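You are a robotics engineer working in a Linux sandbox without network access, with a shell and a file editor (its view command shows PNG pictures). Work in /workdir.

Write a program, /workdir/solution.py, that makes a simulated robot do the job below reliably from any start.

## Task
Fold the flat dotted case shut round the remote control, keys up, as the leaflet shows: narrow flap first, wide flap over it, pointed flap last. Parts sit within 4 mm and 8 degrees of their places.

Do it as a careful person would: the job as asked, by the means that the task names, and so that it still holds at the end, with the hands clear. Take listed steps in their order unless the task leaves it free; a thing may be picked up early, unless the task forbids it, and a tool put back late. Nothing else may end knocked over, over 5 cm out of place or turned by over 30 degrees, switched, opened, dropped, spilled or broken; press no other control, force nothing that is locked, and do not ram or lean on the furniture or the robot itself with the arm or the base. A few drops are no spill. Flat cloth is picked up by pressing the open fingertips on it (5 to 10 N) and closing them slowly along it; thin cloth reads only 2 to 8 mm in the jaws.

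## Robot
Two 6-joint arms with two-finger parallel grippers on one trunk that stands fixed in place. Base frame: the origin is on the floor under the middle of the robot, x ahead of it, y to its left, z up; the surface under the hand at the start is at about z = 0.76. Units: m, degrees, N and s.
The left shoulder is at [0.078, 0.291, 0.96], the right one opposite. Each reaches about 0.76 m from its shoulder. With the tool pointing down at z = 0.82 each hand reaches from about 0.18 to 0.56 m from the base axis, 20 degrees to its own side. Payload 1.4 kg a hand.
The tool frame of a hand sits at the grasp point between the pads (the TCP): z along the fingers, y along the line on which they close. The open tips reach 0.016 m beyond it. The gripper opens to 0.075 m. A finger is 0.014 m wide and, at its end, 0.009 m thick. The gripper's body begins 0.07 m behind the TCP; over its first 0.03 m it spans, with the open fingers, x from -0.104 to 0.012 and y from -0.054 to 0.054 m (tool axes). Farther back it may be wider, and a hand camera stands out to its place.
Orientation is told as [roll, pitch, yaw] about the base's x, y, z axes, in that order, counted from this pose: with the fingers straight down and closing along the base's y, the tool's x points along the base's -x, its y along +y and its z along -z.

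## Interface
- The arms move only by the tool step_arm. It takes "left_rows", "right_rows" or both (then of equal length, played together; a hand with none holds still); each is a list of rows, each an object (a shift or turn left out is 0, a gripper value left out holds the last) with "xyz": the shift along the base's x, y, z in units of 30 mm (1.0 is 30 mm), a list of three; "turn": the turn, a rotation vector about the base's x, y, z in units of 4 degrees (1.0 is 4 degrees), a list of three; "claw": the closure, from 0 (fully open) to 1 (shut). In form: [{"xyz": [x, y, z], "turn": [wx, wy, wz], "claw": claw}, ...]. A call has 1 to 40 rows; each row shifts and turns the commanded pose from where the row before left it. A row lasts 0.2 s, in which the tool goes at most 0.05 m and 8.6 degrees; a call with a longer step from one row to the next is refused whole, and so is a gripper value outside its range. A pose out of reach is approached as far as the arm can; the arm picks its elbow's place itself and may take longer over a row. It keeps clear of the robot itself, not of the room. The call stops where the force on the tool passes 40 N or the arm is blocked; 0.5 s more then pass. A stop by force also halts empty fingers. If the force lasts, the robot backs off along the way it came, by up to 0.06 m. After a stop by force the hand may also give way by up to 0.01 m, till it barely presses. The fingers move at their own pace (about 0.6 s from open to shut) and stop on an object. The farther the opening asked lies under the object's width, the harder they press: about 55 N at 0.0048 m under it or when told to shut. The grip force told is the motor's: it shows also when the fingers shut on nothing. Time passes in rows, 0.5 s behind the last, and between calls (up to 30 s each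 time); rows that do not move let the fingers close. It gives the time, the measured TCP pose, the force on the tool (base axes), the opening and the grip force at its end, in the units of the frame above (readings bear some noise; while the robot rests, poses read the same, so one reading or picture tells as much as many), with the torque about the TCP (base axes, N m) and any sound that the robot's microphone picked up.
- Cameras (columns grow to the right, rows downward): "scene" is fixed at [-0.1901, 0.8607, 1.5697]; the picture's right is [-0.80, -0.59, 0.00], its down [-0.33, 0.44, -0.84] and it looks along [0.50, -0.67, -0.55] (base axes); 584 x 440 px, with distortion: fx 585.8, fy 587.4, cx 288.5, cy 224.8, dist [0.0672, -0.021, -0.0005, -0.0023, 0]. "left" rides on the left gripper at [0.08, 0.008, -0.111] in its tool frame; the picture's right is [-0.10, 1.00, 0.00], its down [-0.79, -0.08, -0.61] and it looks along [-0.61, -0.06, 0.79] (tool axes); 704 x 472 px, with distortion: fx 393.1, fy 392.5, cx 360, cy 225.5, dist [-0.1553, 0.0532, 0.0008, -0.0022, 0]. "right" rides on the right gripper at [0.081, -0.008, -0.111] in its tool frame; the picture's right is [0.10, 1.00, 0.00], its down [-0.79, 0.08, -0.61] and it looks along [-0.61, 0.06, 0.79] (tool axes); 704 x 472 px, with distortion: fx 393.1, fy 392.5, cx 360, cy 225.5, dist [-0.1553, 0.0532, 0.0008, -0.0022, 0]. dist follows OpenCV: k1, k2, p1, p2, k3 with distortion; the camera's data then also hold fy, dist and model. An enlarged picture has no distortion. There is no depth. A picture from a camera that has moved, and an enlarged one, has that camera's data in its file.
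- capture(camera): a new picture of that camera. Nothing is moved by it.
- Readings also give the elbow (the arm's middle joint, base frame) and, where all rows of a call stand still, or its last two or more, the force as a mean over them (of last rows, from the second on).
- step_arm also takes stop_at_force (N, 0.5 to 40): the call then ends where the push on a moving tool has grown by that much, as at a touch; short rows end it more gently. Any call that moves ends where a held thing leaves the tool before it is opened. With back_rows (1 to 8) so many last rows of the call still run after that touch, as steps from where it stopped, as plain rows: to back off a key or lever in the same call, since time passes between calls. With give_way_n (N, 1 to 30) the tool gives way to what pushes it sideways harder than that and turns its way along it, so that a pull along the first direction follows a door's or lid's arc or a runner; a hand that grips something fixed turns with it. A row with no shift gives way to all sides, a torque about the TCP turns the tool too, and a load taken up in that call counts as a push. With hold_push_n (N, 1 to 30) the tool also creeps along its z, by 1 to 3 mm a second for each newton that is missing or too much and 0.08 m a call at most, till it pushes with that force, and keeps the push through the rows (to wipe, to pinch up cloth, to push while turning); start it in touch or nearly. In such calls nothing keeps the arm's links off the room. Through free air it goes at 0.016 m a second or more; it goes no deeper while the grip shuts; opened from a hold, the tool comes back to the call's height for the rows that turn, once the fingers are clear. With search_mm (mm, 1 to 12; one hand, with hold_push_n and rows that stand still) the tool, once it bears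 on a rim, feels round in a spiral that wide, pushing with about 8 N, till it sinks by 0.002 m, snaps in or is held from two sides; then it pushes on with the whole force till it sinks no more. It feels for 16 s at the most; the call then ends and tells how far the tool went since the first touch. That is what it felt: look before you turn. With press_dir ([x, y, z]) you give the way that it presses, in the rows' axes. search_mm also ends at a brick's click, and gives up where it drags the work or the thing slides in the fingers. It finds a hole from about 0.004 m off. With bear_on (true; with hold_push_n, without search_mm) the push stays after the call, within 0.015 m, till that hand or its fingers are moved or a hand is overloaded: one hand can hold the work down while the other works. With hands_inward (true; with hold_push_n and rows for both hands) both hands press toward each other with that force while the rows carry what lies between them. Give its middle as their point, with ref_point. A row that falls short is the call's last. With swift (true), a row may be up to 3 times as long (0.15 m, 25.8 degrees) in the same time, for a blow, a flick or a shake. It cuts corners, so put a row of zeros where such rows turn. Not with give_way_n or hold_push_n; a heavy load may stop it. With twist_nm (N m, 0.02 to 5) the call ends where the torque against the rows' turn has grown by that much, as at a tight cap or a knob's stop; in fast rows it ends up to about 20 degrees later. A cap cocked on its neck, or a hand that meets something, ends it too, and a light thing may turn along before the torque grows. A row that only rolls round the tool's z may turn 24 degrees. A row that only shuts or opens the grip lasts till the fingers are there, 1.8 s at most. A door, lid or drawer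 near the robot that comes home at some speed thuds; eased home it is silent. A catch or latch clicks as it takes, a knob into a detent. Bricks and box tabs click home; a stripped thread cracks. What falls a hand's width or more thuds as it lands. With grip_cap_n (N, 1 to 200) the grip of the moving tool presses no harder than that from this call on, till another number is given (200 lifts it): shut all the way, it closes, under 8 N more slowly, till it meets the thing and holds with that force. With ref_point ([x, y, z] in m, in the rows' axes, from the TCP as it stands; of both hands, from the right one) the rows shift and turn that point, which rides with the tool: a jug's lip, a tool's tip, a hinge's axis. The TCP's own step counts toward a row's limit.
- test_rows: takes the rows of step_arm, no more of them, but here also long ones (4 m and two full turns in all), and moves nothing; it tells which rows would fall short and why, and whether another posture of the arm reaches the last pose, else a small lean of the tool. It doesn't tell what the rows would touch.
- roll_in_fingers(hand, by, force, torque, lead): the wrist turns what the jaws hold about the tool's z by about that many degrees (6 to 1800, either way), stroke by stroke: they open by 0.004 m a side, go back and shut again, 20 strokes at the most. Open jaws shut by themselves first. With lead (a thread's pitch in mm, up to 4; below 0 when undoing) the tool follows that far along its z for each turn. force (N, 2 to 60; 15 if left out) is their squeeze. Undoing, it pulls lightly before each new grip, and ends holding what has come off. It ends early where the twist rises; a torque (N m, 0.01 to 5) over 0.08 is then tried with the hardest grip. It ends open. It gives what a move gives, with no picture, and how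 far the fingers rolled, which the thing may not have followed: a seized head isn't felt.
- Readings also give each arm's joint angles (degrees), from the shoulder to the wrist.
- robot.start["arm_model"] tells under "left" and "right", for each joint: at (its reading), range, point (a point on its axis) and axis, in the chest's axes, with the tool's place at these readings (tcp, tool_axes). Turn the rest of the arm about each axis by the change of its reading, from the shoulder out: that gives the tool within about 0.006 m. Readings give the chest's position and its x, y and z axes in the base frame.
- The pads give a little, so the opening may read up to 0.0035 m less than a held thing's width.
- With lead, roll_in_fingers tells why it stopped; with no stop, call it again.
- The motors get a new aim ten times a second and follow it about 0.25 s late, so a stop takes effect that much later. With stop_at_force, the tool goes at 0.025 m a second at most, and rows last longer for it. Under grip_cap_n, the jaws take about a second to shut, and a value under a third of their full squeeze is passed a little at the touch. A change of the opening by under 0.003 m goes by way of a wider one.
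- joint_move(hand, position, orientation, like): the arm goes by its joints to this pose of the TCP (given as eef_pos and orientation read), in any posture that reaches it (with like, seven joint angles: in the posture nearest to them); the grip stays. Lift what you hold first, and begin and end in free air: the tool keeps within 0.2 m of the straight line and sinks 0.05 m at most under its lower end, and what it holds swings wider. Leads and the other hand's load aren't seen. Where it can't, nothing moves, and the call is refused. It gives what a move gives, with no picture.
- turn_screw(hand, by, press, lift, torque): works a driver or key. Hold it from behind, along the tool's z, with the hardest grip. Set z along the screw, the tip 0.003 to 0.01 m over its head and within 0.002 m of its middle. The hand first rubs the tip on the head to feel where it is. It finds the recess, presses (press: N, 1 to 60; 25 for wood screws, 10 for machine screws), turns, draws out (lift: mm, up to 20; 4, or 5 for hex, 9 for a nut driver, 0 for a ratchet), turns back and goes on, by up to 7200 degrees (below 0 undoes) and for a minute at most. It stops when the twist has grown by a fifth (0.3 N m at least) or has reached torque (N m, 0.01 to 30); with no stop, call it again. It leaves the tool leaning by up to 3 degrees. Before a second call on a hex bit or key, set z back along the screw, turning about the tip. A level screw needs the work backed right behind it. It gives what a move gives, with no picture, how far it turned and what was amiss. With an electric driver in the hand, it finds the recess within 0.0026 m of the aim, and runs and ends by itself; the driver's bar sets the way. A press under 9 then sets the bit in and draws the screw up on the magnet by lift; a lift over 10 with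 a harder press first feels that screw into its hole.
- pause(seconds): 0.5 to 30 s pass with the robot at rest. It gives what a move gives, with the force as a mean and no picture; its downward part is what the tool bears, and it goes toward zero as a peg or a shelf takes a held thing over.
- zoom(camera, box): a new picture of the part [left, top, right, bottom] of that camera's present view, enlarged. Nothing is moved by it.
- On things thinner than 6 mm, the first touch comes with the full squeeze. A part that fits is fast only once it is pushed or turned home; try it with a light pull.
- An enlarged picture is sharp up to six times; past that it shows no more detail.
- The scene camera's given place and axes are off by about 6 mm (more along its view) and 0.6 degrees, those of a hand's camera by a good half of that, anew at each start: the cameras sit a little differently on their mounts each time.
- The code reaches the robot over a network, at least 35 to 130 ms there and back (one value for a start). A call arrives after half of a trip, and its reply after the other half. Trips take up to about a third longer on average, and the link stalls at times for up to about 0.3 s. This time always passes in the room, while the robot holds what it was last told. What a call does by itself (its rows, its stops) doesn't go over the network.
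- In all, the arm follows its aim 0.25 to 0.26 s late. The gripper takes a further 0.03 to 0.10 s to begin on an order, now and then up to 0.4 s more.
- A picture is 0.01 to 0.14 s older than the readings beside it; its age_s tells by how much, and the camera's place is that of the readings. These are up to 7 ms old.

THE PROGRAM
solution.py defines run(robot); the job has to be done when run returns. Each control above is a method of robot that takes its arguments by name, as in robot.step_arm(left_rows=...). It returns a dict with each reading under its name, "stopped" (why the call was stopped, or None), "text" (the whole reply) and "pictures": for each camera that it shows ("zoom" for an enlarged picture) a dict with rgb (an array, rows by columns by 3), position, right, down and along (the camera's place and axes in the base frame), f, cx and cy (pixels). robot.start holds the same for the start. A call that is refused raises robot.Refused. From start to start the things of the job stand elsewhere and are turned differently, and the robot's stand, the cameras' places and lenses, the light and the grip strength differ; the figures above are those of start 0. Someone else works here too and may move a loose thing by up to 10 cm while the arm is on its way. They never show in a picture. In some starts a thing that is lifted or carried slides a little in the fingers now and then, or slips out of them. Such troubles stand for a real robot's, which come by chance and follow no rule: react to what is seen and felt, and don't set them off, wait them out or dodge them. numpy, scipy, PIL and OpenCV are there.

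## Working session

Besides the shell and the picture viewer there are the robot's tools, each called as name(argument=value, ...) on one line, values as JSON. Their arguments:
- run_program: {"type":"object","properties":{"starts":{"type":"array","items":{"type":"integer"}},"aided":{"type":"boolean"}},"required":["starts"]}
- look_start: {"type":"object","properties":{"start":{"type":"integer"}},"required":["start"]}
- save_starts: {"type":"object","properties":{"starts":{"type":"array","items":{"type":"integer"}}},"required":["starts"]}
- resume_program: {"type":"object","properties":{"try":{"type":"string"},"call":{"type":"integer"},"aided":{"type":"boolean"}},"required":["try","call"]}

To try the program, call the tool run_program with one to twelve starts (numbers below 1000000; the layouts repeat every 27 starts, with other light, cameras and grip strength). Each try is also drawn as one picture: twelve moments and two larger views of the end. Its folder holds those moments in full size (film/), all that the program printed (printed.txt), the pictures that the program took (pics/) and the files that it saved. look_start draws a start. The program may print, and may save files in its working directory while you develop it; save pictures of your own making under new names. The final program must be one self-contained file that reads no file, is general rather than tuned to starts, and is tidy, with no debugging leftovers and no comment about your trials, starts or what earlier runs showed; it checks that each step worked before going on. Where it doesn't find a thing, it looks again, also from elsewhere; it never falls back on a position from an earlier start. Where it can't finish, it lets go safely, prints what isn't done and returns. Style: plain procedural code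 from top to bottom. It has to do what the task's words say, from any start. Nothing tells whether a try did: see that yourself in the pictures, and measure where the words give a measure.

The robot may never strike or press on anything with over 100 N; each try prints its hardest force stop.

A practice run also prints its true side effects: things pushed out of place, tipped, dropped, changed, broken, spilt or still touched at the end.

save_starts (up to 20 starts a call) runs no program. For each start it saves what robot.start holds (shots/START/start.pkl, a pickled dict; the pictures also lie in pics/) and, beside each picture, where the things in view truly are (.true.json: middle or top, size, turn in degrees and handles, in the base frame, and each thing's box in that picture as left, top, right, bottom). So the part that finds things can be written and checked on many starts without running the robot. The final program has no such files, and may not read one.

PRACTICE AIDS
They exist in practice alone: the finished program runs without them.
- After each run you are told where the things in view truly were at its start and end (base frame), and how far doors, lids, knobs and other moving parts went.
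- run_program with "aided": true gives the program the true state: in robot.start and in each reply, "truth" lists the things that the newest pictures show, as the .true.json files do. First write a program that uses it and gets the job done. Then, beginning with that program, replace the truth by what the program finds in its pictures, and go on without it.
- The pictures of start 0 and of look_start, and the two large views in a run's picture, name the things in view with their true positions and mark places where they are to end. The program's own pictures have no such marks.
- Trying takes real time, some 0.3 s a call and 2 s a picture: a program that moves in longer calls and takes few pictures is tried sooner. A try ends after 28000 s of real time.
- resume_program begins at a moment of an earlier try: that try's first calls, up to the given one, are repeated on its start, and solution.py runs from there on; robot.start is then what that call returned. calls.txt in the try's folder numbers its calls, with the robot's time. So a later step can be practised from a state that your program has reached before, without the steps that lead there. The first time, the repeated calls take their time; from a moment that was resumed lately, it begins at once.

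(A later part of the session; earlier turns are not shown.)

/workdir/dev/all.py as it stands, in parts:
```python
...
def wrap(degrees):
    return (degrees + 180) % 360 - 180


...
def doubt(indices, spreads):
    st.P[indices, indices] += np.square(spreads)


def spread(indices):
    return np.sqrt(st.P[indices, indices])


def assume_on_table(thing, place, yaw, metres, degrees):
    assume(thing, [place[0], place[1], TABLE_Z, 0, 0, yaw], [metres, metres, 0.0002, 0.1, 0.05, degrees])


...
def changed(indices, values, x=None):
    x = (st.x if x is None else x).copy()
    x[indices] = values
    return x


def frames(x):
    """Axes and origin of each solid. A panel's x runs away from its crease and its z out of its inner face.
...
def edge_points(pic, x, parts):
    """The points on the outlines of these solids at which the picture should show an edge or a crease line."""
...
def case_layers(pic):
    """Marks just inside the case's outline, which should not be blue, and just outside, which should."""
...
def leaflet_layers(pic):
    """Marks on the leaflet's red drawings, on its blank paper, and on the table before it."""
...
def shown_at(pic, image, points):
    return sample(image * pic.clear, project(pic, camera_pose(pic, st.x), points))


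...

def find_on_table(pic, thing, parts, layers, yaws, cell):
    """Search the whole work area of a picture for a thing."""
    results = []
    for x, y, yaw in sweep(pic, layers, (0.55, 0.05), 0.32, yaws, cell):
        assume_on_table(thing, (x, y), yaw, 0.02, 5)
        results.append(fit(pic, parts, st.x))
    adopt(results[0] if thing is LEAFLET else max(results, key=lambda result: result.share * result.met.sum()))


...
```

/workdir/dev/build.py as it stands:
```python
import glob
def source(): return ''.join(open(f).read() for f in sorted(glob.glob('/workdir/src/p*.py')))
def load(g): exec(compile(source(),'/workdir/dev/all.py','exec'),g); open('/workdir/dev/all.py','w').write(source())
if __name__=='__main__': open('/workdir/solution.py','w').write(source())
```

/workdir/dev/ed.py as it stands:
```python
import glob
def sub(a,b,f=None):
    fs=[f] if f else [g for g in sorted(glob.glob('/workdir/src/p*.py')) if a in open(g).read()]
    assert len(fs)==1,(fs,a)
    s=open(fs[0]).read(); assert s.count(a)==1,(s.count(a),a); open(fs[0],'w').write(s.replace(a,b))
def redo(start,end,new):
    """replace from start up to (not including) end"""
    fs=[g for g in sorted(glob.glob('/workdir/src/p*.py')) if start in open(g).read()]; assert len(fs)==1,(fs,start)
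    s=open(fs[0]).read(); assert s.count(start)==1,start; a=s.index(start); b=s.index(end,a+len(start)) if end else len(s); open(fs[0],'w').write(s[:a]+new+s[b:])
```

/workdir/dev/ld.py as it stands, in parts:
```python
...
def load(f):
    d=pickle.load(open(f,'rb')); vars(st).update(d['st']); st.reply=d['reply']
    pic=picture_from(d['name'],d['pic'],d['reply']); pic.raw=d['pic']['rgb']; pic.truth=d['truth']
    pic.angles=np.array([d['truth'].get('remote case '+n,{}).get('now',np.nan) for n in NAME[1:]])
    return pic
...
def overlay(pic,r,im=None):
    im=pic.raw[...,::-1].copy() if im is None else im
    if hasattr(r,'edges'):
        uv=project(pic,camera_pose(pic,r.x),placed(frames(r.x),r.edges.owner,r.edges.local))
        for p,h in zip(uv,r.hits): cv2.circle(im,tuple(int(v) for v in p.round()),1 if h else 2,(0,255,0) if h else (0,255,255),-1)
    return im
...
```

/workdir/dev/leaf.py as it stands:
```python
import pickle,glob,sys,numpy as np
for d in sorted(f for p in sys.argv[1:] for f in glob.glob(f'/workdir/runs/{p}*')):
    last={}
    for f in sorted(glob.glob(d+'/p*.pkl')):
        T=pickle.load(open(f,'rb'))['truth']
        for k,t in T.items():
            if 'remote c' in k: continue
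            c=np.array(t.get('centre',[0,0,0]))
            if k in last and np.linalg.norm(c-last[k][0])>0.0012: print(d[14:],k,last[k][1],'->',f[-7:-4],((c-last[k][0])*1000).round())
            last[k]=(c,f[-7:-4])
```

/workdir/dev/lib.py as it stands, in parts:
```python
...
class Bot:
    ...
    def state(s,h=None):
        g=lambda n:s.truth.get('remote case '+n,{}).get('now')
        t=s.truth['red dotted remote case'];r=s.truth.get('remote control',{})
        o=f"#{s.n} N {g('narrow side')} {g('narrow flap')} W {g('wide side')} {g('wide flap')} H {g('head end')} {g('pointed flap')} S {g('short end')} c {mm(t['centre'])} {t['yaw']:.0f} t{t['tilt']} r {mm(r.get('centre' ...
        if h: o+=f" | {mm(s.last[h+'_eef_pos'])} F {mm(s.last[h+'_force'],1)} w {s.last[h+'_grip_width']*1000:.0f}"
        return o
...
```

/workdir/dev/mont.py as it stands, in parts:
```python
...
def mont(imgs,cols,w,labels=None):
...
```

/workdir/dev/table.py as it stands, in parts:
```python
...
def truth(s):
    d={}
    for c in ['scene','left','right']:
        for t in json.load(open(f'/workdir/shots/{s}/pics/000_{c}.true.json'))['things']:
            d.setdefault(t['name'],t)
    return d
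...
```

run_program(starts=[137,143,145,147,157,142], aided=true)

```text
start 137: the program ran to its end; ended at 885 s after 328 calls; force stops 0; side effects: none; picture: runs/041_start137/film.png
truly, at the start (base frame, m): red dotted remote case middle [0.528, 0.166, 0.762], turned -113.0 degrees; remote control middle [0.479, -0.201, 0.769], turned 150.0 degrees; remote case pointed flap middle [0.471, 0.033, 0.78], turned to 14.0 degrees (shut 90.0, open 0.0); red dotted remote cover middle [0.361, -0.43, 0.831]; yellow striped lining middle [0.096, -0.299, 0.78]; pressing board middle [0.095, -0.293, 0.768], turned -135.0 degrees; remote case head end middle [0.485, 0.067, 0.765], turned to 13.6 degrees (shut 90.0, open 0.0); remote case narrow flap middle [0.464, 0.193, 0.777], turned to 13.8 degrees (shut 90.0, open 0.0); remote case narrow side middle [0.492, 0.181, 0.764], turned to 13.0 degrees (shut 90.0, open 0.0); remote case short end middle [0.569, 0.264, 0.765], turned to 14.0 degrees (shut 90.0, open 0.0); sewing machine middle [0.223, -0.573, 0.913], turned to -0.0 degrees (shut 0.0, open 48.0); remote case wide side middle [0.565, 0.15, 0.765], turned to 13.3 degrees (shut 90.0, open 0.0); remote case wide flap middle [0.599, 0.136, 0.781], turned to 14.6 degrees (shut 90.0, open 0.0)
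truly, at the end (base frame, m): foot pressure screw middle [0.335, -0.462, 1.018], turned to 120.0 degrees (shut 0.0, open 240.0); needle bar middle [0.323, -0.45, 0.955], slid to 0.0 (shut -0.001, open 0.028); presser foot middle [0.334, -0.461, 0.896], slid to 0.0022 (shut 0.0, open 0.011); thread tension nut middle [0.376, -0.46, 0.912], turned to 120.0 degrees (shut 0.0, open 240.0); sewing machine middle [0.223, -0.573, 0.913], turned to -0.0 degrees (shut 0.0, open 48.0); red dotted remote cover middle [0.361, -0.43, 0.831]; bobbin winder middle [0.116, -0.635, 1.026], slid to -0.0 (shut 0.0, open 0.006); winder spindle shaft middle [0.12, -0.657, 1.036], turned to -0.0 degrees (shut 0.0, open 360.0); yellow striped lining middle [0.096, -0.299, 0.78]; pressing board middle [0.095, -0.293, 0.768], turned -135.0 degrees; hand wheel middle [0.104, -0.674, 0.978], turned to 0.0 degrees (shut 0.0, open 360.0); sewing machine base middle [0.233, -0.552, 0.792], turned -135.0 degrees
truly, parts that move: remote case pointed flap turns from 90 (shut) to 0 (open) degrees: 14 at the start, 11.3 to 89.5 on the way, 89.4 at the end; remote case head end turns from 90 (shut) to 0 (open) degrees: 13.6 at the start, -0.1 to 91.2 on the way, 91.1 at the end; remote case narrow flap turns from 90 (shut) to 0 (open) degrees: 13.8 at the start, 12.2 to 95.4 on the way, 92.9 at the end; remote case narrow side turns from 90 (shut) to 0 (open) degrees: 13 at the start, 0 to 90.9 on the way, 90.9 at the end; remote case short end turns from 90 (shut) to 0 (open) degrees: 14 at the start, 13.5 to 91.2 on the way, 90.6 at the end; sewing machine turns from 0 (shut) to 48 (open) degrees: -0 at the start, -0 to -0 on the way, -0 at the end; remote case wide side turns from 90 (shut)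 to 0 (open) degrees: 13.3 at the start, -3 to 92 on the way, 91 at the end; remote case wide flap turns from 90 (shut) to 0 (open) degrees: 14.6 at the start, 11.8 to 89.5 on the way, 89.5 at the end
The case is shut.

start 143: the program ran to its end; ended at 850 s after 384 calls; force stops 0; side effects: none; picture: runs/041_start143/film.png
truly, at the start (base frame, m): red dotted remote case middle [0.533, 0.126, 0.762], turned -171.0 degrees; remote control middle [0.547, -0.155, 0.769], turned 61.0 degrees; red thread spool middle [0.276, -0.573, 1.033], turned -135.0 degrees; sewing machine middle [0.329, -0.538, 0.913], turned to -0.0 degrees (shut 0.0, open 48.0); stitch length lever middle [0.232, -0.544, 0.908], slid to 0.027 (shut 0.0, open 0.041); foot pressure screw middle [0.441, -0.426, 1.018], turned to 120.0 degrees (shut 0.0, open 240.0); needle bar middle [0.429, -0.415, 0.955], slid to 0.0 (shut -0.001, open 0.028); presser foot middle [0.44, -0.425, 0.896], slid to 0.0022 (shut 0.0, open 0.011); presser foot lever middle [0.469, -0.459, 0.924], turned to -0.0 degrees (shut 0.0, open 70.0); bed latch middle [0.194, -0.518, 0.83], turned to 0.0 degrees (shut 0.0, open 90.0); thread tension nut middle [0.482, -0.424, 0.912], turned to 120.0 degrees (shut 0.0, open 240.0); sewing machine base middle [0.339, -0.517, 0.792], turned -135.0 degrees; red dotted remote cover middle [0.467, -0.395, 0.831]; accessory box lid middle [0.191, -0.655, 0.827], turned to -0.0 degrees (shut 0.0, open 125.0); yellow striped lining middle [0.202, -0.264, 0.78]; pressing board middle [0.202, -0.258, 0.768], turned -135.0 degrees
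truly, at the end (base frame, m): foot pressure screw middle [0.441, -0.426, 1.018], turned to 120.0 degrees (shut 0.0, open 240.0); red thread spool middle [0.276, -0.573, 1.033], turned -135.0 degrees; needle bar middle [0.429, -0.415, 0.955], slid to 0.0 (shut -0.001, open 0.028); stitch length lever middle [0.232, -0.544, 0.908], slid to 0.027 (shut 0.0, open 0.041); sewing machine middle [0.329, -0.538, 0.913], turned to -0.0 degrees (shut 0.0, open 48.0); presser foot middle [0.44, -0.425, 0.896], slid to 0.0022 (shut 0.0, open 0.011); presser foot lever middle [0.469, -0.459, 0.924], turned to -0.0 degrees (shut 0.0, open 70.0); thread tension nut middle [0.482, -0.424, 0.912], turned to 120.0 degrees (shut 0.0, open 240.0); hand wheel middle [0.21, -0.639, 0.978], turned to 0.0 degrees (shut 0.0, open 360.0); bed latch middle [0.194, -0.518, 0.83], turned to 0.0 degrees (shut 0.0, open 90.0); yellow striped lining middle [0.202, -0.264, 0.78]; pressing board middle [0.202, -0.258, 0.768], turned -135.0 degrees; red dotted remote cover middle [0.467, -0.395, 0.831]; sewing machine base middle [0.339, -0.517, 0.792], turned -135.0 degrees; accessory box lid middle [0.191, -0.655, 0.827], turned to -0.0 degrees (shut 0.0, open 125.0)
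truly, parts that move: sewing machine turns from 0 (shut) to 48 (open) degrees: -0 at the start, -0 to -0 on the way, -0 at the end; stitch length lever slides from 0 (shut) to 41 (open) mm: 27 at the start, 27 to 27 on the way, 27 at the end; foot pressure screw turns from 0 (shut) to 240 (open) degrees: 120 at the start, 120 to 120 on the way, 120 at the end; needle bar slides from -1 (shut) to 28 (open) mm: 0 at the start, 0 to 0 on the way, 0 at the end; presser foot slides from 0 (shut) to 11 (open) mm: 2.2 at the start, 2.2 to 2.2 on the way, 2.2 at the end; presser foot lever turns from 0 (shut) to 70 (open) degrees: -0 at the start, -0 to -0 on the way, -0 at the end; bed latch turns from 0 (shut) to 90 (open) degrees: 0 at the start, 0 to 0 on the way, 0 at the end; thread tension nut turns from 0 (shut) to 240 (open) degrees: 120 at the start, 120 to 120 on the way, 120 at the end
The case is shut.

start 145: the program ran to its end; ended at 847 s after 386 calls; force stops 0; side effects: none; picture: runs/041_start145/film.png
truly, at the start (base frame, m): red dotted remote case middle [0.554, 0.15, 0.762], turned -127.0 degrees; remote control middle [0.516, -0.173, 0.769], turned -150.0 degrees; needle bar middle [0.394, -0.45, 0.955], slid to 0.0 (shut -0.001, open 0.028); sewing machine middle [0.294, -0.573, 0.913], turned to -0.0 degrees (shut 0.0, open 48.0); presser foot middle [0.404, -0.461, 0.896], slid to 0.0022 (shut 0.0, open 0.011); stitch length lever middle [0.196, -0.58, 0.908], slid to 0.027 (shut 0.0, open 0.041); thread tension nut middle [0.447, -0.46, 0.912], turned to 120.0 degrees (shut 0.0, open 240.0); red dotted remote cover middle [0.432, -0.43, 0.831]; bed latch middle [0.159, -0.553, 0.83], turned to 0.0 degrees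 (shut 0.0, open 90.0); sewing machine base middle [0.304, -0.552, 0.792], turned -135.0 degrees; yellow striped lining middle [0.167, -0.299, 0.78]; pressing board middle [0.166, -0.293, 0.768], turned -135.0 degrees; accessory box lid middle [0.155, -0.69, 0.827], turned to -0.0 degrees (shut 0.0, open 125.0); remote case narrow flap middle [0.499, 0.191, 0.778], turned to 14.0 degrees (shut 90.0, open 0.0)
truly, at the end (base frame, m): foot pressure screw middle [0.406, -0.462, 1.018], turned to 120.0 degrees (shut 0.0, open 240.0); needle bar middle [0.394, -0.45, 0.955], slid to 0.0 (shut -0.001, open 0.028); presser foot middle [0.404, -0.461, 0.896], slid to 0.0022 (shut 0.0, open 0.011); sewing machine middle [0.294, -0.573, 0.913], turned to -0.0 degrees (shut 0.0, open 48.0); thread tension nut middle [0.447, -0.46, 0.912], turned to 120.0 degrees (shut 0.0, open 240.0); stitch length lever middle [0.196, -0.58, 0.908], slid to 0.027 (shut 0.0, open 0.041); yellow striped lining middle [0.167, -0.299, 0.78]; red dotted remote cover middle [0.432, -0.43, 0.831]; hand wheel middle [0.174, -0.674, 0.978], turned to 0.0 degrees (shut 0.0, open 360.0); pressing board middle [0.166, -0.293, 0.768], turned -135.0 degrees; bed latch middle [0.159, -0.553, 0.83], turned to 0.0 degrees (shut 0.0, open 90.0); sewing machine base middle [0.304, -0.552, 0.792], turned -135.0 degrees; remote case narrow side middle [0.413, 0.145, 0.773], turned to 89.3 degrees (shut 90.0, open 0.0)
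truly, parts that move: needle bar slides from -1 (shut) to 28 (open) mm: 0 at the start, 0 to 0 on the way, 0 at the end; sewing machine turns from 0 (shut) to 48 (open) degrees: -0 at the start, -0 to -0 on the way, -0 at the end; presser foot slides from 0 (shut) to 11 (open) mm: 2.2 at the start, 2.2 to 2.2 on the way, 2.2 at the end; stitch length lever slides from 0 (shut) to 41 (open) mm: 27 at the start, 27 to 27 on the way, 27 at the end; thread tension nut turns from 0 (shut) to 240 (open) degrees: 120 at the start, 120 to 120 on the way, 120 at the end; bed latch turns from 0 (shut) to 90 (open) degrees: 0 at the start, 0 to 0 on the way, 0 at the end; accessory box lid turns from 0 (shut) to 125 (open) degrees: -0 at the start, -0 to -0 on the way, -0 at the end; remote case narrow flap turns from 90 (shut) to 0 (open) degrees: 14 at the start, 13.7 to 97 on the way, 94.5 at the end
The case is shut.

start 147: the program ran to its end; ended at 809 s after 356 calls; force stops 0; side effects: none; picture: runs/041_start147/film.png
truly, at the start (base frame, m): red dotted remote case middle [0.484, 0.109, 0.762], turned -133.0 degrees; remote control middle [0.473, -0.148, 0.769], turned 102.0 degrees; remote case narrow flap middle [0.434, 0.157, 0.778], turned to 14.0 degrees (shut 90.0, open 0.0); remote case pointed flap middle [0.385, 0.004, 0.781], turned to 14.0 degrees (shut 90.0, open 0.0); remote case narrow side middle [0.456, 0.136, 0.765], turned to 13.8 degrees (shut 90.0, open 0.0); remote case head end middle [0.41, 0.031, 0.765], turned to 13.9 degrees (shut 90.0, open 0.0); remote case wide side middle [0.513, 0.082, 0.765], turned to 13.7 degrees (shut 90.0, open 0.0); remote case short end middle [0.557, 0.187, 0.765], turned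 to 14.0 degrees (shut 90.0, open 0.0); remote case wide flap middle [0.541, 0.056, 0.781], turned to 14.0 degrees (shut 90.0, open 0.0); yellow striped lining middle [0.096, -0.299, 0.78]; pressing board middle [0.096, -0.293, 0.768], turned -135.0 degrees; needle bar middle [0.323, -0.45, 0.955], slid to 0.0 (shut -0.001, open 0.028); red dotted remote cover middle [0.361, -0.43, 0.831]; leaflet middle [0.719, 0.096, 0.893], turned -129.0 degrees; foot pressure screw middle [0.336, -0.462, 1.018], turned to 120.0 degrees (shut 0.0, open 240.0); presser foot middle [0.334, -0.461, 0.896], slid to 0.0022 (shut 0.0, open 0.011)
truly, at the end (base frame, m): foot pressure screw middle [0.336, -0.462, 1.018], turned to 120.0 degrees (shut 0.0, open 240.0); needle bar middle [0.323, -0.45, 0.955], slid to 0.0 (shut -0.001, open 0.028); presser foot middle [0.334, -0.461, 0.896], slid to 0.0022 (shut 0.0, open 0.011); thread tension nut middle [0.376, -0.46, 0.912], turned to 120.0 degrees (shut 0.0, open 240.0); presser foot lever middle [0.363, -0.494, 0.924], turned to -0.0 degrees (shut 0.0, open 70.0); sewing machine middle [0.223, -0.573, 0.913], turned to -0.0 degrees (shut 0.0, open 48.0); red dotted remote cover middle [0.361, -0.43, 0.831]; stitch length lever middle [0.126, -0.58, 0.908], slid to 0.027 (shut 0.0, open 0.041); yellow striped lining middle [0.096, -0.299, 0.78]; hand wheel middle [0.104, -0.674, 0.978], turned to 0.0 degrees (shut 0.0, open 360.0); bed latch middle [0.089, -0.553, 0.83], turned to 0.0 degrees (shut 0.0, open 90.0); pressing board middle [0.096, -0.293, 0.768], turned -135.0 degrees; sewing machine base middle [0.233, -0.552, 0.792], turned -135.0 degrees; remote case narrow side middle [0.378, 0.164, 0.773], turned to 89.8 degrees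 (shut 90.0, open 0.0); remote case wide flap middle [0.394, 0.144, 0.789], turned to 90.1 degrees (shut 90.0, open 0.0); remote case narrow flap middle [0.392, 0.147, 0.784], turned to 93.5 degrees (shut 90.0, open 0.0)
truly, parts that move: remote case narrow flap turns from 90 (shut) to 0 (open) degrees: 14 at the start, 13.8 to 93.5 on the way, 93.5 at the end; remote case pointed flap turns from 90 (shut) to 0 (open) degrees: 14 at the start, 12.7 to 89.5 on the way, 89.4 at the end; remote case narrow side turns from 90 (shut) to 0 (open) degrees: 13.8 at the start, 0 to 89.8 on the way, 89.8 at the end; remote case head end turns from 90 (shut) to 0 (open) degrees: 13.9 at the start, 0 to 91.2 on the way, 91.2 at the end; remote case wide side turns from 90 (shut) to 0 (open) degrees: 13.7 at the start, 0 to 90.3 on the way, 90.3 at the end; remote case short end turns from 90 (shut) to 0 (open) degrees: 14 at the start, 13.7 to 91.2 on the way, 90.5 at the end; remote case wide flap turns from 90 (shut) to 0 (open) degrees: 14 at the start, 11.1 to 90.2 on the way, 90.1 at the end; needle bar slides from -1 (shut) to 28 (open) mm: 0 at the start, 0 to 0 on the way, 0 at the end
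The case is shut.

start 157: the program ran to its end; ended at 778 s after 328 calls; force stops 0; side effects: none; picture: runs/041_start157/film.png
truly, at the start (base frame, m): red dotted remote case middle [0.478, 0.055, 0.762], turned 29.0 degrees; remote control middle [0.607, -0.2, 0.769], turned 132.0 degrees; remote case wide flap middle [0.44, 0.124, 0.78], turned to 13.9 degrees (shut 90.0, open 0.0); remote case short end middle [0.385, 0.003, 0.765], turned to 14.0 degrees (shut 90.0, open 0.0); remote case wide side middle [0.459, 0.09, 0.765], turned to 12.7 degrees (shut 90.0, open 0.0); yellow striped lining middle [0.167, -0.299, 0.78]; remote case narrow side middle [0.497, 0.022, 0.764], turned to 13.1 degrees (shut 90.0, open 0.0); pressing board middle [0.166, -0.293, 0.768], turned -135.0 degrees; remote case narrow flap middle [0.512, -0.005, 0.777], turned to 13.9 degrees (shut 90.0, open 0.0); needle bar middle [0.394, -0.45, 0.955], slid to 0.0 (shut -0.001, open 0.028); remote case head end middle [0.573, 0.108, 0.765], turned to 13.5 degrees (shut 90.0, open 0.0); foot pressure screw middle [0.406, -0.462, 1.018], turned to 120.0 degrees (shut 0.0, open 240.0); presser foot middle [0.404, -0.461, 0.896], slid to 0.0022 (shut 0.0, open 0.011); red dotted remote cover middle [0.432, -0.43, 0.831]; remote case pointed flap middle [0.605, 0.126, 0.78], turned to 14.0 degrees (shut 90.0, open 0.0); thread tension nut middle [0.447, -0.46, 0.912], turned to 120.0 degrees (shut 0.0, open 240.0)
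truly, at the end (base frame, m): foot pressure screw middle [0.406, -0.462, 1.018], turned to 120.0 degrees (shut 0.0, open 240.0); needle bar middle [0.394, -0.45, 0.955], slid to 0.0 (shut -0.001, open 0.028); red thread spool middle [0.241, -0.609, 1.033], turned -135.0 degrees; presser foot middle [0.404, -0.461, 0.896], slid to 0.0022 (shut 0.0, open 0.011); sewing machine middle [0.294, -0.573, 0.913], turned to -0.0 degrees (shut 0.0, open 48.0); thread tension nut middle [0.447, -0.46, 0.912], turned to 120.0 degrees (shut 0.0, open 240.0); stitch length lever middle [0.196, -0.58, 0.908], slid to 0.027 (shut 0.0, open 0.041); yellow striped lining middle [0.167, -0.299, 0.78]; red dotted remote cover middle [0.432, -0.43, 0.831]; hand wheel middle [0.175, -0.674, 0.978], turned to 0.0 degrees (shut 0.0, open 360.0); bed latch middle [0.159, -0.553, 0.83], turned to 0.0 degrees (shut 0.0, open 90.0); pressing board middle [0.166, -0.293, 0.768], turned -135.0 degrees; sewing machine base middle [0.304, -0.552, 0.792], turned -135.0 degrees
truly, parts that move: remote case wide flap turns from 90 (shut) to 0 (open) degrees: 13.9 at the start, 12.7 to 90.1 on the way, 90.1 at the end; remote case short end turns from 90 (shut) to 0 (open) degrees: 14 at the start, 11.6 to 91.2 on the way, 90.5 at the end; remote case wide side turns from 90 (shut) to 0 (open) degrees: 12.7 at the start, -0 to 90.4 on the way, 90.4 at the end; remote case narrow side turns from 90 (shut) to 0 (open) degrees: 13.1 at the start, 0.7 to 92.1 on the way, 92.1 at the end; remote case narrow flap turns from 90 (shut) to 0 (open) degrees: 13.9 at the start, 13.5 to 91.8 on the way, 91.7 at the end; needle bar slides from -1 (shut) to 28 (open) mm: 0 at the start, 0 to 0 on the way, 0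 at the end; remote case head end turns from 90 (shut) to 0 (open) degrees: 13.5 at the start, -0 to 91.2 on the way, 90.8 at the end; foot pressure screw turns from 0 (shut) to 240 (open) degrees: 120 at the start, 120 to 120 on the way, 120 at the end
The case is shut.

start 142: the program ran to its end; ended at 767 s after 322 calls; force stops 0; side effects: none; picture: runs/041_start142/film.png
truly, at the start (base frame, m): red dotted remote case middle [0.512, 0.051, 0.762], turned -133.0 degrees; remote control middle [0.504, -0.255, 0.769], turned -35.0 degrees; needle bar middle [0.359, -0.486, 0.955], slid to 0.0 (shut -0.001, open 0.028); sewing machine middle [0.259, -0.608, 0.913], turned to -0.0 degrees (shut 0.0, open 48.0); presser foot middle [0.369, -0.496, 0.896], slid to 0.0022 (shut 0.0, open 0.011); presser foot lever middle [0.399, -0.529, 0.924], turned to -0.0 degrees (shut 0.0, open 70.0); stitch length lever middle [0.161, -0.615, 0.908], slid to 0.027 (shut 0.0, open 0.041); thread tension nut middle [0.411, -0.495, 0.912], turned to 120.0 degrees (shut 0.0, open 240.0); red dotted remote cover middle [0.396, -0.465, 0.831]; bed latch middle [0.124, -0.588, 0.83], turned to 0.0 degrees (shut 0.0, open 90.0); sewing machine base middle [0.268, -0.587, 0.792], turned -135.0 degrees; yellow striped lining middle [0.139, -0.327, 0.78]; pressing board middle [0.138, -0.321, 0.768], turned -136.0 degrees; remote case narrow flap middle [0.461, 0.098, 0.777], turned to 13.9 degrees (shut 90.0, open 0.0); remote case pointed flap middle [0.414, -0.056, 0.78], turned to 14.0 degrees (shut 90.0, open 0.0); accessory box lid middle [0.12, -0.726, 0.827], turned to -0.0 degrees (shut 0.0, open 125.0)
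truly, at the end (base frame, m): foot pressure screw middle [0.371, -0.497, 1.018], turned to 120.0 degrees (shut 0.0, open 240.0); needle bar middle [0.359, -0.486, 0.955], slid to 0.0 (shut -0.001, open 0.028); presser foot middle [0.369, -0.496, 0.896], slid to 0.0022 (shut 0.0, open 0.011); thread tension nut middle [0.411, -0.495, 0.912], turned to 120.0 degrees (shut 0.0, open 240.0); presser foot lever middle [0.399, -0.529, 0.924], turned to -0.0 degrees (shut 0.0, open 70.0); sewing machine middle [0.259, -0.608, 0.913], turned to -0.0 degrees (shut 0.0, open 48.0); stitch length lever middle [0.161, -0.615, 0.908], slid to 0.027 (shut 0.0, open 0.041); red dotted remote cover middle [0.396, -0.465, 0.831]; yellow striped lining middle [0.139, -0.327, 0.78]; pressing board middle [0.138, -0.321, 0.768], turned -136.0 degrees; bed latch middle [0.124, -0.588, 0.83], turned to 0.0 degrees (shut 0.0, open 90.0); hand wheel middle [0.139, -0.709, 0.978], turned to 0.0 degrees (shut 0.0, open 360.0); sewing machine base middle [0.268, -0.587, 0.792], turned -135.0 degrees
truly, parts that move: needle bar slides from -1 (shut) to 28 (open) mm: 0 at the start, 0 to 0 on the way, 0 at the end; sewing machine turns from 0 (shut) to 48 (open) degrees: -0 at the start, -0 to -0 on the way, -0 at the end; presser foot slides from 0 (shut) to 11 (open) mm: 2.2 at the start, 2.2 to 2.2 on the way, 2.2 at the end; presser foot lever turns from 0 (shut) to 70 (open) degrees: -0 at the start, -0 to -0 on the way, -0 at the end; stitch length lever slides from 0 (shut) to 41 (open) mm: 27 at the start, 27 to 27 on the way, 27 at the end; thread tension nut turns from 0 (shut) to 240 (open) degrees: 120 at the start, 120 to 120 on the way, 120 at the end; bed latch turns from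 0 (shut) to 90 (open) degrees: 0 at the start, 0 to 0 on the way, 0 at the end; remote case narrow flap turns from 90 (shut) to 0 (open) degrees: 13.9 at the start, 13.7 to 97.3 on the way, 93.2 at the end
The case is shut.
```

```bash
cd /workdir; dev/S 041; python3 dev/near.py 041; python3 dev/leaf.py 041
```

```text
041_start137 #298 1255s choos drag CR:0,4,4,0 CR:0,0,4,0 pNF:0/65 cNF:48/60 pWF:0/72 cWF:74/15 pWS:88/19 pNS:88/61 pNF:88/95 pWF:92/88 sq:91/93/91/89 pSE:55 pSE:91 pPF:0/74 cPF:60/49 pHE:91/49 pPF:91/89
   END T 91 93 91 90 91 91 89 c 369,-19,762,-60,t0 r 0,-1,4,0,t0 | E 91 91 86 93 89 91 88 c 357,-27,299 r 0.0,-0.4,3.1,-0.2
041_start142 #299 1037s ?r choos drag CR:0,0,4,-1 pNF:8/67 cNF:52/55 pWF:-0/72 cWF:79/8 pWS:86/12 pNS:87/55 pNF:86/97 pWF:102/78 sq:90/93/93/88 pSE:75 pSE:91 pPF:4/73 cPF:64/44 pHE:91/44 pPF:91/89
   END T 91 93 92 89 90 91 89 c 470,30,762,-140,t0 r 0,0,4,-1,t0 | E 91 91 88 93 90 92 89 c 465,32,221 r -0.6,-0.3,3.2,-0.0
041_start143 #354 1119s choos drag CR:-2,-0,4,0 pNF:10/65 cNF:43/67 pWF:0/71 cWF:62/25 pWS:88/30 pNS:87/67 cWF:76/20 pNF:87/94 pWS:85/20 pWF:90/90 sq:89/94/90/90 pSE:57 pSE:91 pPF:4/72 cPF:57/52 pHE:91/52 pPF:91/89
   END T 89 94 90 90 91 91 89 c 454,35,762,143,t0 r -2,-0,4,0,t0 | E 89 93 89 90 91 89 90 c 446,27,142 r -2.8,-0.5,3.2,-0.1
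041_start145 #361 1159s choos drag CR:-1,-0,4,0 pNF:10/67 cNF:51/50 pWF:0/54 pWF:-0/73 cWF:78/10 pWS:81/10 pWS:83/10 pNS:92/50 pNF:92/91 pNF:92/92 pNF:94/90 pNF:87/97 pWF:86/90 sq:89/95/91/90 pSE:49 pSE:91 pPF:6/67 cPF:51/58 pHE:91/58 pPF:91/90
   END T 89 94 90 90 91 91 90 c 429,124,762,-142,t0 r -1,1,4,0,t0 | E 88 94 87 91 90 91 89 c 425,120,218 r -2.0,0.4,3.0,0.9
041_start147 #330 1159s ?r choos drag CR:-1,2,4,0 CR:-3,-0,4,0 pNF:0/71 cNF:52/48 pWF:-0/67 cWF:65/24 pWS:86/24 pWS:86/24 pNS:85/48 pNS:85/48 pNF:87/92 pWF:88/90 sq:89/92/90/90 pSE:65 pSE:91 pPF:0/72 cPF:52/57 pHE:91/58 pPF:91/89
   END T 90 94 90 90 90 91 89 c 395,143,762,-141,t0 r -2,-1,4,0,t0 | E 89 90 86 90 91 88 90 c 401,144,218 r -3.4,-0.2,3.1,0.3
041_start157 #302 1025s ?r rake ?r choos drag CR:-1,2,4,0 pNF:3/71 cNF:53/56 pWF:0/74 cWF:76/13 pWS:87/14 pNS:89/56 pNF:92/92 pWF:90/90 sq:92/92/90/90 pSE:46 pSE:91 pPF:0/74 cPF:53/56 pHE:91/56 pPF:91/90
   END T 92 92 90 90 90 91 90 c 414,78,762,34,t0 r -1,2,4,0,t0 | E 91 91 88 89 89 92 90 c 401,76,34 r -1.0,0.6,3.2,0.2
041_start137 L2 leaf:  | tall:  | low: 30@261:settle/nudge 30@262:push/nudge |
041_start142 L7 leaf: 28@49:glide/glide | tall: 4@3:go_to/swing | low: 8@44:glide/glide 8@45:settle/nudge |
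041_start143 L8 leaf:  | tall: 3@3:go_to/swing | low: 13@47:go_to/swing 14@49:go_to/swing |
041_start145 L10 leaf: 27@99:glide/glide 27@100:settle/nudge | tall: 20@3:go_to/swing | low:  |
041_start147 L12 leaf: 21@24:go_to/swing 29@116:glide/glide | tall:  | low:  |
041_start157 L22 leaf:  | tall:  | low: 9@64:w/carry_ 9@65:glide/glide |
```

```bash
cd /workdir; cat > dev/t17.py <<'E'
import sys; sys.path.insert(0,'/workdir/dev')
from ld import *
import ld
from multiprocessing import Pool
def both(pic):
    st.present=[LEAFLET_BODY]
    find_on_table(pic, LEAFLET, [LEAFLET_BODY], leaflet_layers(pic), np.arange(90, 271, 3), 0.008)
    a=fit(pic,[LEAFLET_BODY],st.x)
    st.present = PANELS + [LEAFLET_BODY]
    find_on_table(pic, CASE, PANELS, case_layers(pic), np.arange(0, 360, 6), 0.007)
    b=fit(pic,PANELS,st.x)
    return a,b
def job(d):
    fs=sorted(glob.glob(d+'/p*.pkl'))[:2]; end=pickle.load(open(d+'/state.pkl','rb')); out=d[14:]
    third=pickle.load(open(sorted(glob.glob(d+'/p*.pkl'))[5],'rb'))['st']['x']; T=end['truth'].get('leaflet')
    for f in fs:
        pic=load(f)
        if f==fs[1]: r=fit(pic,st.present,st.x); out+=f' | refit {r.share:.2f}'
        a,b=both(pic); R,o=frames(st.x)[LEAFLET_BODY]; c=o-R[:,0]*0.0965
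        out+=f" | leaf {a.share:.2f} n{a.met.sum():.0f} err {((c-T['centre'])@R*1000)[:2].round() if T else ''} case {b.share:.2f} n{b.met.sum():.0f} err {norm((st.x-third)[:2])*1000:.0f}"
    return out
ds=sorted((f for p in sys.argv[1:] for f in glob.glob(f'/workdir/runs/{p}*')),key=lambda d:int(d.split('start')[1])%27)
with Pool(2) as P:
    for r in P.imap(job,ds): print(r,flush=True)
E
time python3 dev/t17.py 038 039 040 041
```

```text
038_start0 | leaf 0.49 n42 err [ 5. -4.] case 0.81 n154 err 22 | refit 0.58 | leaf 0.43 n37 err [ 7. -5.] case 0.62 n117 err 24
038_start1 | leaf 0.47 n40 err [-3. -3.] case 0.97 n226 err 5 | refit 0.84 | leaf 0.41 n35 err [-4. -2.] case 0.97 n224 err 4
038_start2 | leaf 0.47 n38 err [-3. -4.] case 0.74 n145 err 1 | refit 0.69 | leaf 0.45 n36 err [-3. -3.] case 0.76 n149 err 1
041_start137 | leaf 0.48 n42 err [-30. -27.] case 0.60 n140 err 37 | refit 0.57 | leaf 0.48 n42 err [-29. -28.] case 0.57 n132 err 37
039_start111 | leaf 0.26 n19 err [7. 1.] case 0.87 n179 err 16 | refit 0.74 | leaf 0.29 n21 err [ 7. -3.] case 0.90 n184 err 17
039_start112 | leaf 0.44 n23 err [ 12. -13.] case 0.80 n185 err 15 | refit 0.32 | leaf 0.45 n24 err [12. -5.] case 0.35 n82 err 14
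039_start113 | leaf 0.54 n29 err [-13.   2.] case 0.91 n196 err 17 | refit 0.33 | leaf 0.50 n27 err [-14.   5.] case 0.28 n61 err 18
039_start114 | leaf 0.66 n42 err [-9.  4.] case 0.85 n206 err 11 | refit 0.78 | leaf 0.73 n47 err [-11.   5.] case 0.79 n191 err 12
039_start115 | leaf 0.55 n42 err [4. 5.] case 0.94 n260 err 6 | refit 0.84 | leaf 0.39 n31 err [4. 5.] case 0.97 n267 err 7
041_start142 | leaf 0.58 n34 err [ 3. -5.] case 0.94 n247 err 14 | refit 0.85 | leaf 0.51 n30 err [ 4. -2.] case 0.94 n247 err 12
039_start116 | leaf 0.51 n31 err [0. 0.] case 0.82 n192 err 3 | refit 0.75 | leaf 0.42 n26 err [-1.  5.] case 0.82 n191 err 5
041_start143 | leaf 0.55 n37 err [ -2. -11.] case 0.81 n185 err 6 | refit 0.74 | leaf 0.53 n35 err [ -2. -12.] case 0.79 n178 err 5
040_start117 | leaf 0.46 n29 err [23.  9.] case 0.64 n145 err 16 | refit 0.62 | leaf 0.49 n31 err [23.  9.] case 0.64 n146 err 16
040_start118 | leaf 0.57 n44 err [-7. -0.] case 0.75 n199 err 8 | refit 0.75 | leaf 0.58 n45 err [-5.  1.] case 0.78 n204 err 10
041_start145 | leaf 0.47 n36 err [ -9. -16.] case 0.89 n222 err 13 | refit 0.81 | leaf 0.47 n37 err [-13. -11.] case 0.93 n234 err 10
040_start119 | leaf 0.54 n30 err [-13.  -4.] case 0.92 n203 err 13 | refit 0.71 | leaf 0.21 n12 err [-15.   0.] case 0.84 n183 err 14
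040_start120 | leaf 0.37 n22 err [-1. -4.] case 0.90 n194 err 12 | refit 0.79 | leaf 0.29 n18 err [-6.  8.] case 0.89 n193 err 10
041_start147 | leaf 0.47 n27 err [1. 3.] case 0.92 n200 err 14 | refit 0.85 | leaf 0.52 n30 err [0. 5.] case 0.94 n204 err 15
040_start121 | leaf 0.46 n38 err [18.  4.] case 0.85 n203 err 20 | refit 0.75 | leaf 0.44 n36 err [19.  5.] case 0.85 n203 err 20
040_start122 | leaf 0.28 n16 err [-6.  5.] case 0.86 n158 err 20 | refit 0.73 | leaf 0.25 n14 err [-3.  6.] case 0.83 n154 err 22
041_start157 | leaf 0.55 n34 err [  0. -18.] case 0.91 n218 err 13 | refit 0.83 | leaf 0.56 n35 err [  0. -16.] case 0.93 n222 err 12
038_start24 | leaf 0.46 n39 err [0. 4.] case 0.94 n215 err 2 | refit 0.82 | leaf 0.49 n41 err [-1.  6.] case 0.93 n214 err 4
038_start25 | leaf 0.70 n44 err [-20.  -7.] case 0.95 n258 err 30 | refit 0.91 | leaf 0.68 n43 err [-21.  -5.] case 0.95 n260 err 30
038_start26 | leaf 0.54 n47 err [ 7. -9.] case 0.86 n161 err 19 | refit 0.73 | leaf 0.53 n46 err [11. -9.] case 0.88 n163 err 21
real	1m43.477s
user	3m21.858s
sys	0m0.557s
```

View /workdir/runs/041_start147/film.png

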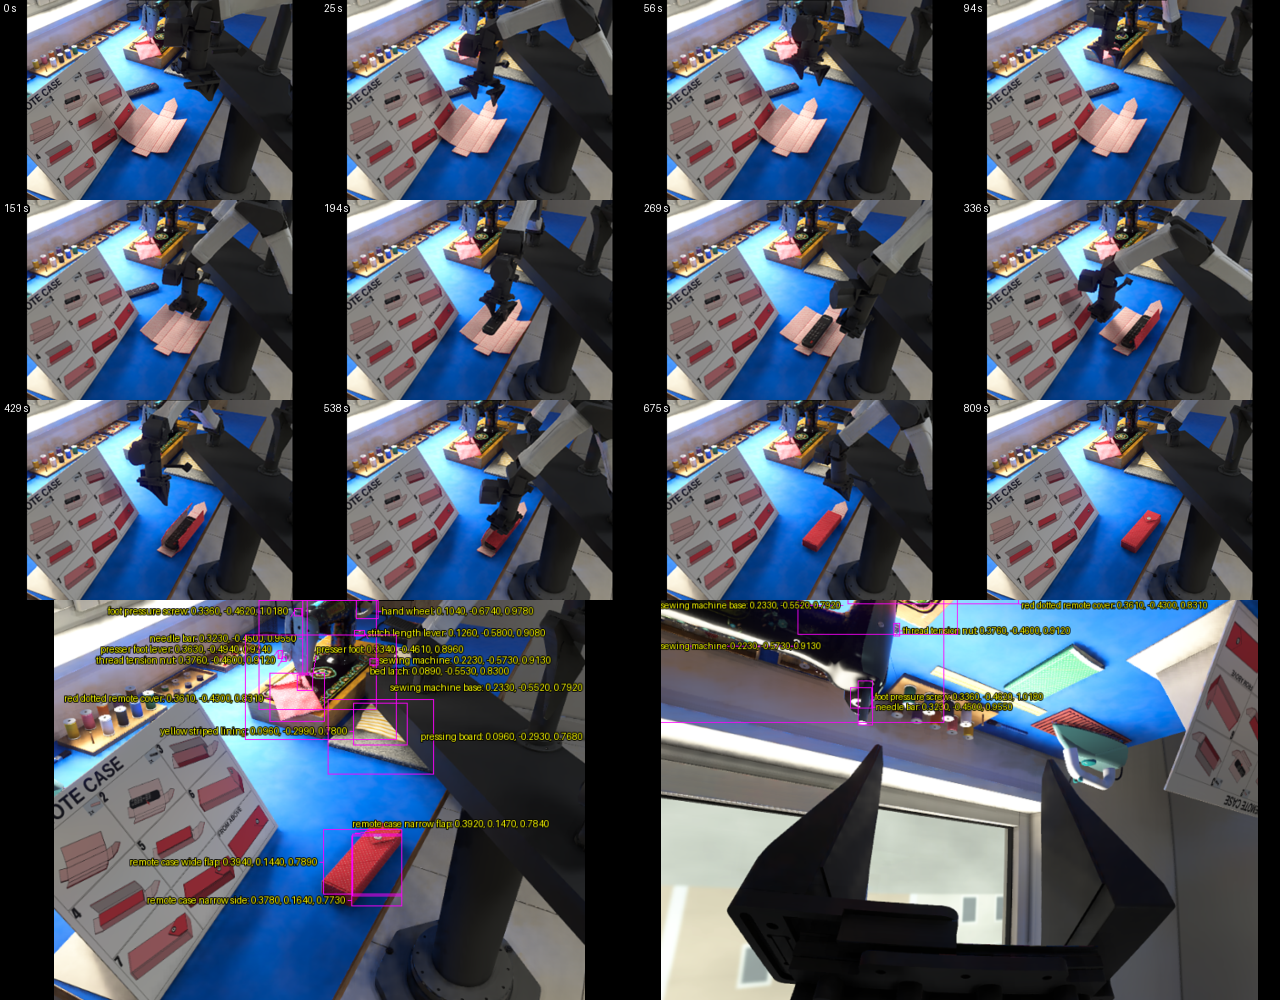

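```bash
cd /workdir; python3 - <<'E'
import sys; sys.path.insert(0,'/workdir/dev')
from ld import *
for d in sorted(glob.glob('runs/038*')+glob.glob('runs/039*')+glob.glob('runs/04*')):
    out=d[5:]
    for f in (sorted(glob.glob(d+'/p*.pkl'))[k] for k in (3,11,20,-1)):
        pic=load(f); T=pic.truth.get('leaflet')
        if not T: out+=' | -'; continue
        R,o=frames(st.x)[LEAFLET_BODY]; c=o-R[:,0]*0.0965
        out+=f" | {((c-T['centre'])@R*1000)[:2].round()} {wrap(st.x[LEAFLET[5]]+90-T['yaw']):.0f} s{spread(LEAFLET[0])*1000:.0f}"
    print(out)
E
```

```text
038_start0 | [-3. -3.] 1 s6 | [-16.  -4.] 1 s3 | [-16.  -5.] 1 s3 | [-11.  -1.] 1 s2
038_start1 | [-4. -1.] 1 s5 | [-3.  5.] 1 s2 | [-2.  6.] 1 s1 | [-3.  7.] 1 s1
038_start2 | [-4. -6.] -0 s6 | [-3.  7.] -0 s2 | [-3.  8.] -0 s1 | [-4. 10.] -1 s1
038_start24 | - | [-1. -4.] 3 s2 | [-1. -5.] 3 s1 | [-1. -5.] 3 s1
038_start25 | - | [-18.  -8.] 1 s6 | [-18.  -7.] 1 s6 | [-17.  -9.] 1 s6
038_start26 | [1. 1.] -0 s6 | [ -7. -12.] 1 s3 | [ -8. -15.] 1 s2 | [ -5. -15.] 2 s2
039_start111 | [-4.  4.] -0 s5 | [-8.  3.] -0 s2 | [-7.  5.] -0 s2 | [-8.  7.] -1 s2
039_start112 | [  7. -11.] -0 s6 | [ -2. -11.] 0 s2 | [ -3. -11.] 0 s2 | [ -2. -13.] 0 s2
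039_start113 | [-6.  3.] -1 s6 | [4. 0.] -1 s3 | [5. 1.] -1 s2 | [6. 1.] -1 s2
039_start114 | [-4.  9.] -1 s5 | [-2.  3.] -0 s2 | [-1.  6.] -0 s1 | [0. 8.] -0 s1
039_start115 | - | [0. 0.] 2 s3 | [ 2. -2.] 3 s3 | [ 3. -1.] 3 s3
039_start116 | - | [-3.  0.] -0 s3 | [-3.  6.] -0 s2 | [-4.  8.] -1 s1
040_start117 | - | [8. 3.] 1 s4 | [ 8. 14.] 0 s3 | [ 7. 14.] 0 s3
040_start118 | - | [-15.   7.] -1 s2 | [-12.   8.] -0 s1 | [-14.  10.] -1 s1
040_start119 | [-8.  1.] 0 s6 | [ 2. -1.] 0 s2 | [ 3. -1.] 0 s1 | [ 4. -1.] 0 s1
040_start120 | - | [-4. -6.] 1 s2 | [-1. -7.] 1 s1 | [-2. -6.] 1 s1
040_start121 | - | [20.  6.] -1 s5 | [22. 10.] -1 s4 | [23. 11.] -1 s4
040_start122 | [-5.  5.] 1 s7 | [-5.  4.] 1 s7 | [-4.  3.] 1 s7 | [-4.  3.] 1 s7
041_start137 | [-29. -27.] 1 s10 | [-25. -19.] 0 s9 | [-24. -16.] -0 s9 | [-23. -16.] -0 s9
041_start142 | [ 2. -3.] -0 s6 | [  3. -10.] 1 s6 | [ 4. -9.] 1 s6 | [ 4. -7.] 1 s6
041_start143 | - | [-3. -3.] -0 s6 | [-8. 10.] -1 s5 | [-8. 10.] -1 s5
041_start145 | [-9. -7.] 1 s5 | [-8.  4.] 1 s1 | [-7.  8.] 1 s1 | [-7. 10.] 1 s1
041_start147 | [-0.  5.] 1 s7 | [ 3. 12.] 0 s6 | [ 3. 12.] -0 s6 | [ 3. 13.] -0 s6
041_start157 | - | [ 3. -2.] 0 s2 | [ 3. -1.] 0 s2 | [3. 4.] 0 s1
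```

```bash
cd /workdir; python3 - <<'E'
import sys; sys.path.insert(0,'dev')
from ed import *
sub('''def find_on_table(pic''','''def match_leaflet(pic):
    """Bring the estimate of the leaflet up to date. True if it was seen."""
    doubt(LEAFLET[PLANAR], [0.015, 0.015, 1])
    starts = [changed(LEAFLET[:2], st.x[LEAFLET[:2]] + way) for way in product((0, -0.018, 0.018), repeat=2)]
    best = max((fit(pic, [LEAFLET_BODY], x) for x in starts), key=lambda result: result.share * result.met.sum())
    st.best=best
    seen = best.share > 0.5 and best.met.sum() > 11
    if seen:
        assume_on_table(LEAFLET, best.x[LEAFLET], best.x[LEAFLET[5]], 0.003, 1)
    return seen


def find_on_table(pic''')
E
cat > dev/t18.py <<'E'
import sys; sys.path.insert(0,'/workdir/dev')
from ld import *
from multiprocessing import Pool
def job(d):
    out=d[14:]; ims=[]; T=pickle.load(open(d+'/state.pkl','rb'))['truth'].get('leaflet')
    for f in sorted(glob.glob(d+'/p*.pkl'))[7:16]:
        pic=load(f); R,o=frames(st.x)[LEAFLET_BODY]
        corner=min((o+R[:,1]*s*0.21 for s in (1,-1)),key=lambda p:p[1])
        if pic.name=='scene' or not shown_at(pic,1,corner[None])[0]>0.99 or len(edge_points(pic,st.x,[9]).uv)<10: continue
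        T=pic.truth.get('leaflet',T)
        def err(x): R,o=frames(x)[LEAFLET_BODY]; return f"{((o-R[:,0]*0.0965-T['centre'])@R*1000)[:2].round()}{wrap(x[LEAFLET[5]]+90-T['yaw']):.0f}"
        a=err(st.x); ok=match_leaflet(pic); out+=f'\n   {f[-7:-4]} {a} -> {err(st.best.x)} {ok} {st.best.share:.2f} n{st.best.met.sum():.0f}'; ims.append((overlay(pic,st.best),d[14:]+f[-8:-4]))
    return out,ims
ds=sorted((f for p in sys.argv[1:] for f in glob.glob(f'/workdir/runs/{p}*')),key=lambda d:int(d.split('start')[1])%27); I=[]
with Pool(2) as P:
    for r,ims in P.imap(job,ds): print(r,flush=True); I+=ims[:1]
cv2.imwrite('/workdir/pics/m.png',mont([i[0] for i in I[:12]],3,480,[i[1] for i in I[:12]]))
E
python3 dev/t18.py 038 040 041
```

```text
038_start0
   019 [-16.  -4.]1 -> [-11.   1.]1 False 0.90 n9
   021 [-17.  -4.]1 -> [-13.  -2.]0 True 0.94 n17
   023 [-17.  -4.]1 -> [-17.  -1.]1 False 0.45 n5
038_start1
   025 [-2.  6.]1 -> [-4.  6.]-1 False 0.44 n15
   039 [-2.  4.]1 -> [ -1. -14.]-0 True 0.79 n19
   057 [-4.  6.]1 -> [ 0. -4.]-0 True 0.95 n19
038_start2
   023 [-3.  8.]-1 -> [-5. 24.]-1 False 0.57 n8
   039 [-4.  7.]-0 -> [-3.  9.]-0 False 0.92 n11
041_start137
   028 [-24. -18.]0 -> [-9.  7.]-1 False 0.83 n10
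   045 [-26. -21.]0 -> [-21.   9.]-0 False 0.60 n9
041_start142
   024 [ 3. -8.]1 -> [ -0. -18.]1 False 0.50 n7
   026 [  3. -10.]1 -> [4. 8.]1 True 0.73 n24
   039 [  3. -10.]1 -> [  8. -23.]1 False 0.55 n6
   041 [  3. -10.]1 -> [  3. -21.]1 False 0.82 n9
041_start143
   019 [-4. -3.]-0 -> [-12.   1.]-1 False 0.77 n10
   021 [-4. -3.]-0 -> [-7.  7.]-1 True 0.58 n15
   025 [-3. -3.]-0 -> [-11.   3.]-1 True 0.55 n18
040_start117
   021 [7. 3.]1 -> [  8. -13.]1 True 0.64 n18
   023 [8. 3.]1 -> [14.  3.]1 True 0.75 n21
   034 [ 8. 11.]1 -> [ 8. 11.]1 False 0.00 n0
   039 [ 8. 13.]1 -> [ 4. 27.]-0 True 0.86 n19
040_start118
   023 [-15.   7.]-1 -> [-6.  4.]-1 True 0.94 n17
041_start145
   026 [-8.  5.]1 -> [-7.  4.]-1 True 0.89 n16
040_start119
   023 [-1. -4.]0 -> [6. 4.]0 True 0.71 n20
   025 [ 2. -1.]0 -> [ 2. -5.]-0 False 1.00 n11
   037 [ 2. -0.]0 -> [ 2. -1.]-0 True 0.80 n20
   039 [ 2. -0.]0 -> [3. 3.]-0 False 0.90 n9
040_start120
   036 [-3. -7.]1 -> [-1. -5.]0 True 0.92 n12
   041 [-2. -7.]1 -> [  1. -13.]0 False 0.90 n9
041_start147
   043 [ 2. 11.]0 -> [ -7. -20.]-0 False 0.91 n10
   051 [ 2. 11.]0 -> [ -7. -21.]-0 False 0.90 n9
040_start121
   017 [ 10. -11.]1 -> [  2. -18.]1 False 0.45 n5
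   019 [ 11. -10.]1 -> [15. 10.]-0 False 0.43 n9
   039 [22.  9.]-1 -> [12.  9.]-1 False 0.09 n1
040_start122
   021 [-6.  4.]1 -> [-17.  -4.]0 True 0.67 n14
   023 [-5.  4.]1 -> [-11.  -5.]1 False 0.56 n9
   044 [-5.  3.]1 -> [-16.  -8.]-0 False 0.75 n9
041_start157
   024 [ 3. -3.]0 -> [ 2. -4.]0 True 1.00 n22
   033 [ 3. -2.]0 -> [-12. -16.]1 False 0.30 n3
   047 [ 3. -2.]0 -> [ 2. -1.]0 False 0.70 n7
038_start24
   017 [ 0. -2.]2 -> [ -3. -10.]1 True 0.86 n12
   023 [-0. -5.]3 -> [ 7. -8.]3 False 0.18 n3
   041 [-1. -6.]3 -> [  9. -10.]2 True 0.87 n20
038_start25
   017 [-18.  -7.]1 -> [ 3. -1.]0 True 0.79 n15
   023 [-19.  -9.]1 -> [8. 5.]1 True 0.59 n13
   025 [-18.  -8.]1 -> [ 8. -5.]0 True 0.84 n21
   027 [-18.  -7.]1 -> [8. 1.]0 False 0.25 n3
   040 [-18.  -7.]1 -> [ 5. -8.]-0 True 0.94 n17
038_start26
   017 [-4. -3.]1 -> [-13.  -3.]1 True 0.88 n15
   023 [ -8. -13.]1 -> [ -6. -12.]1 False 1.00 n10
```

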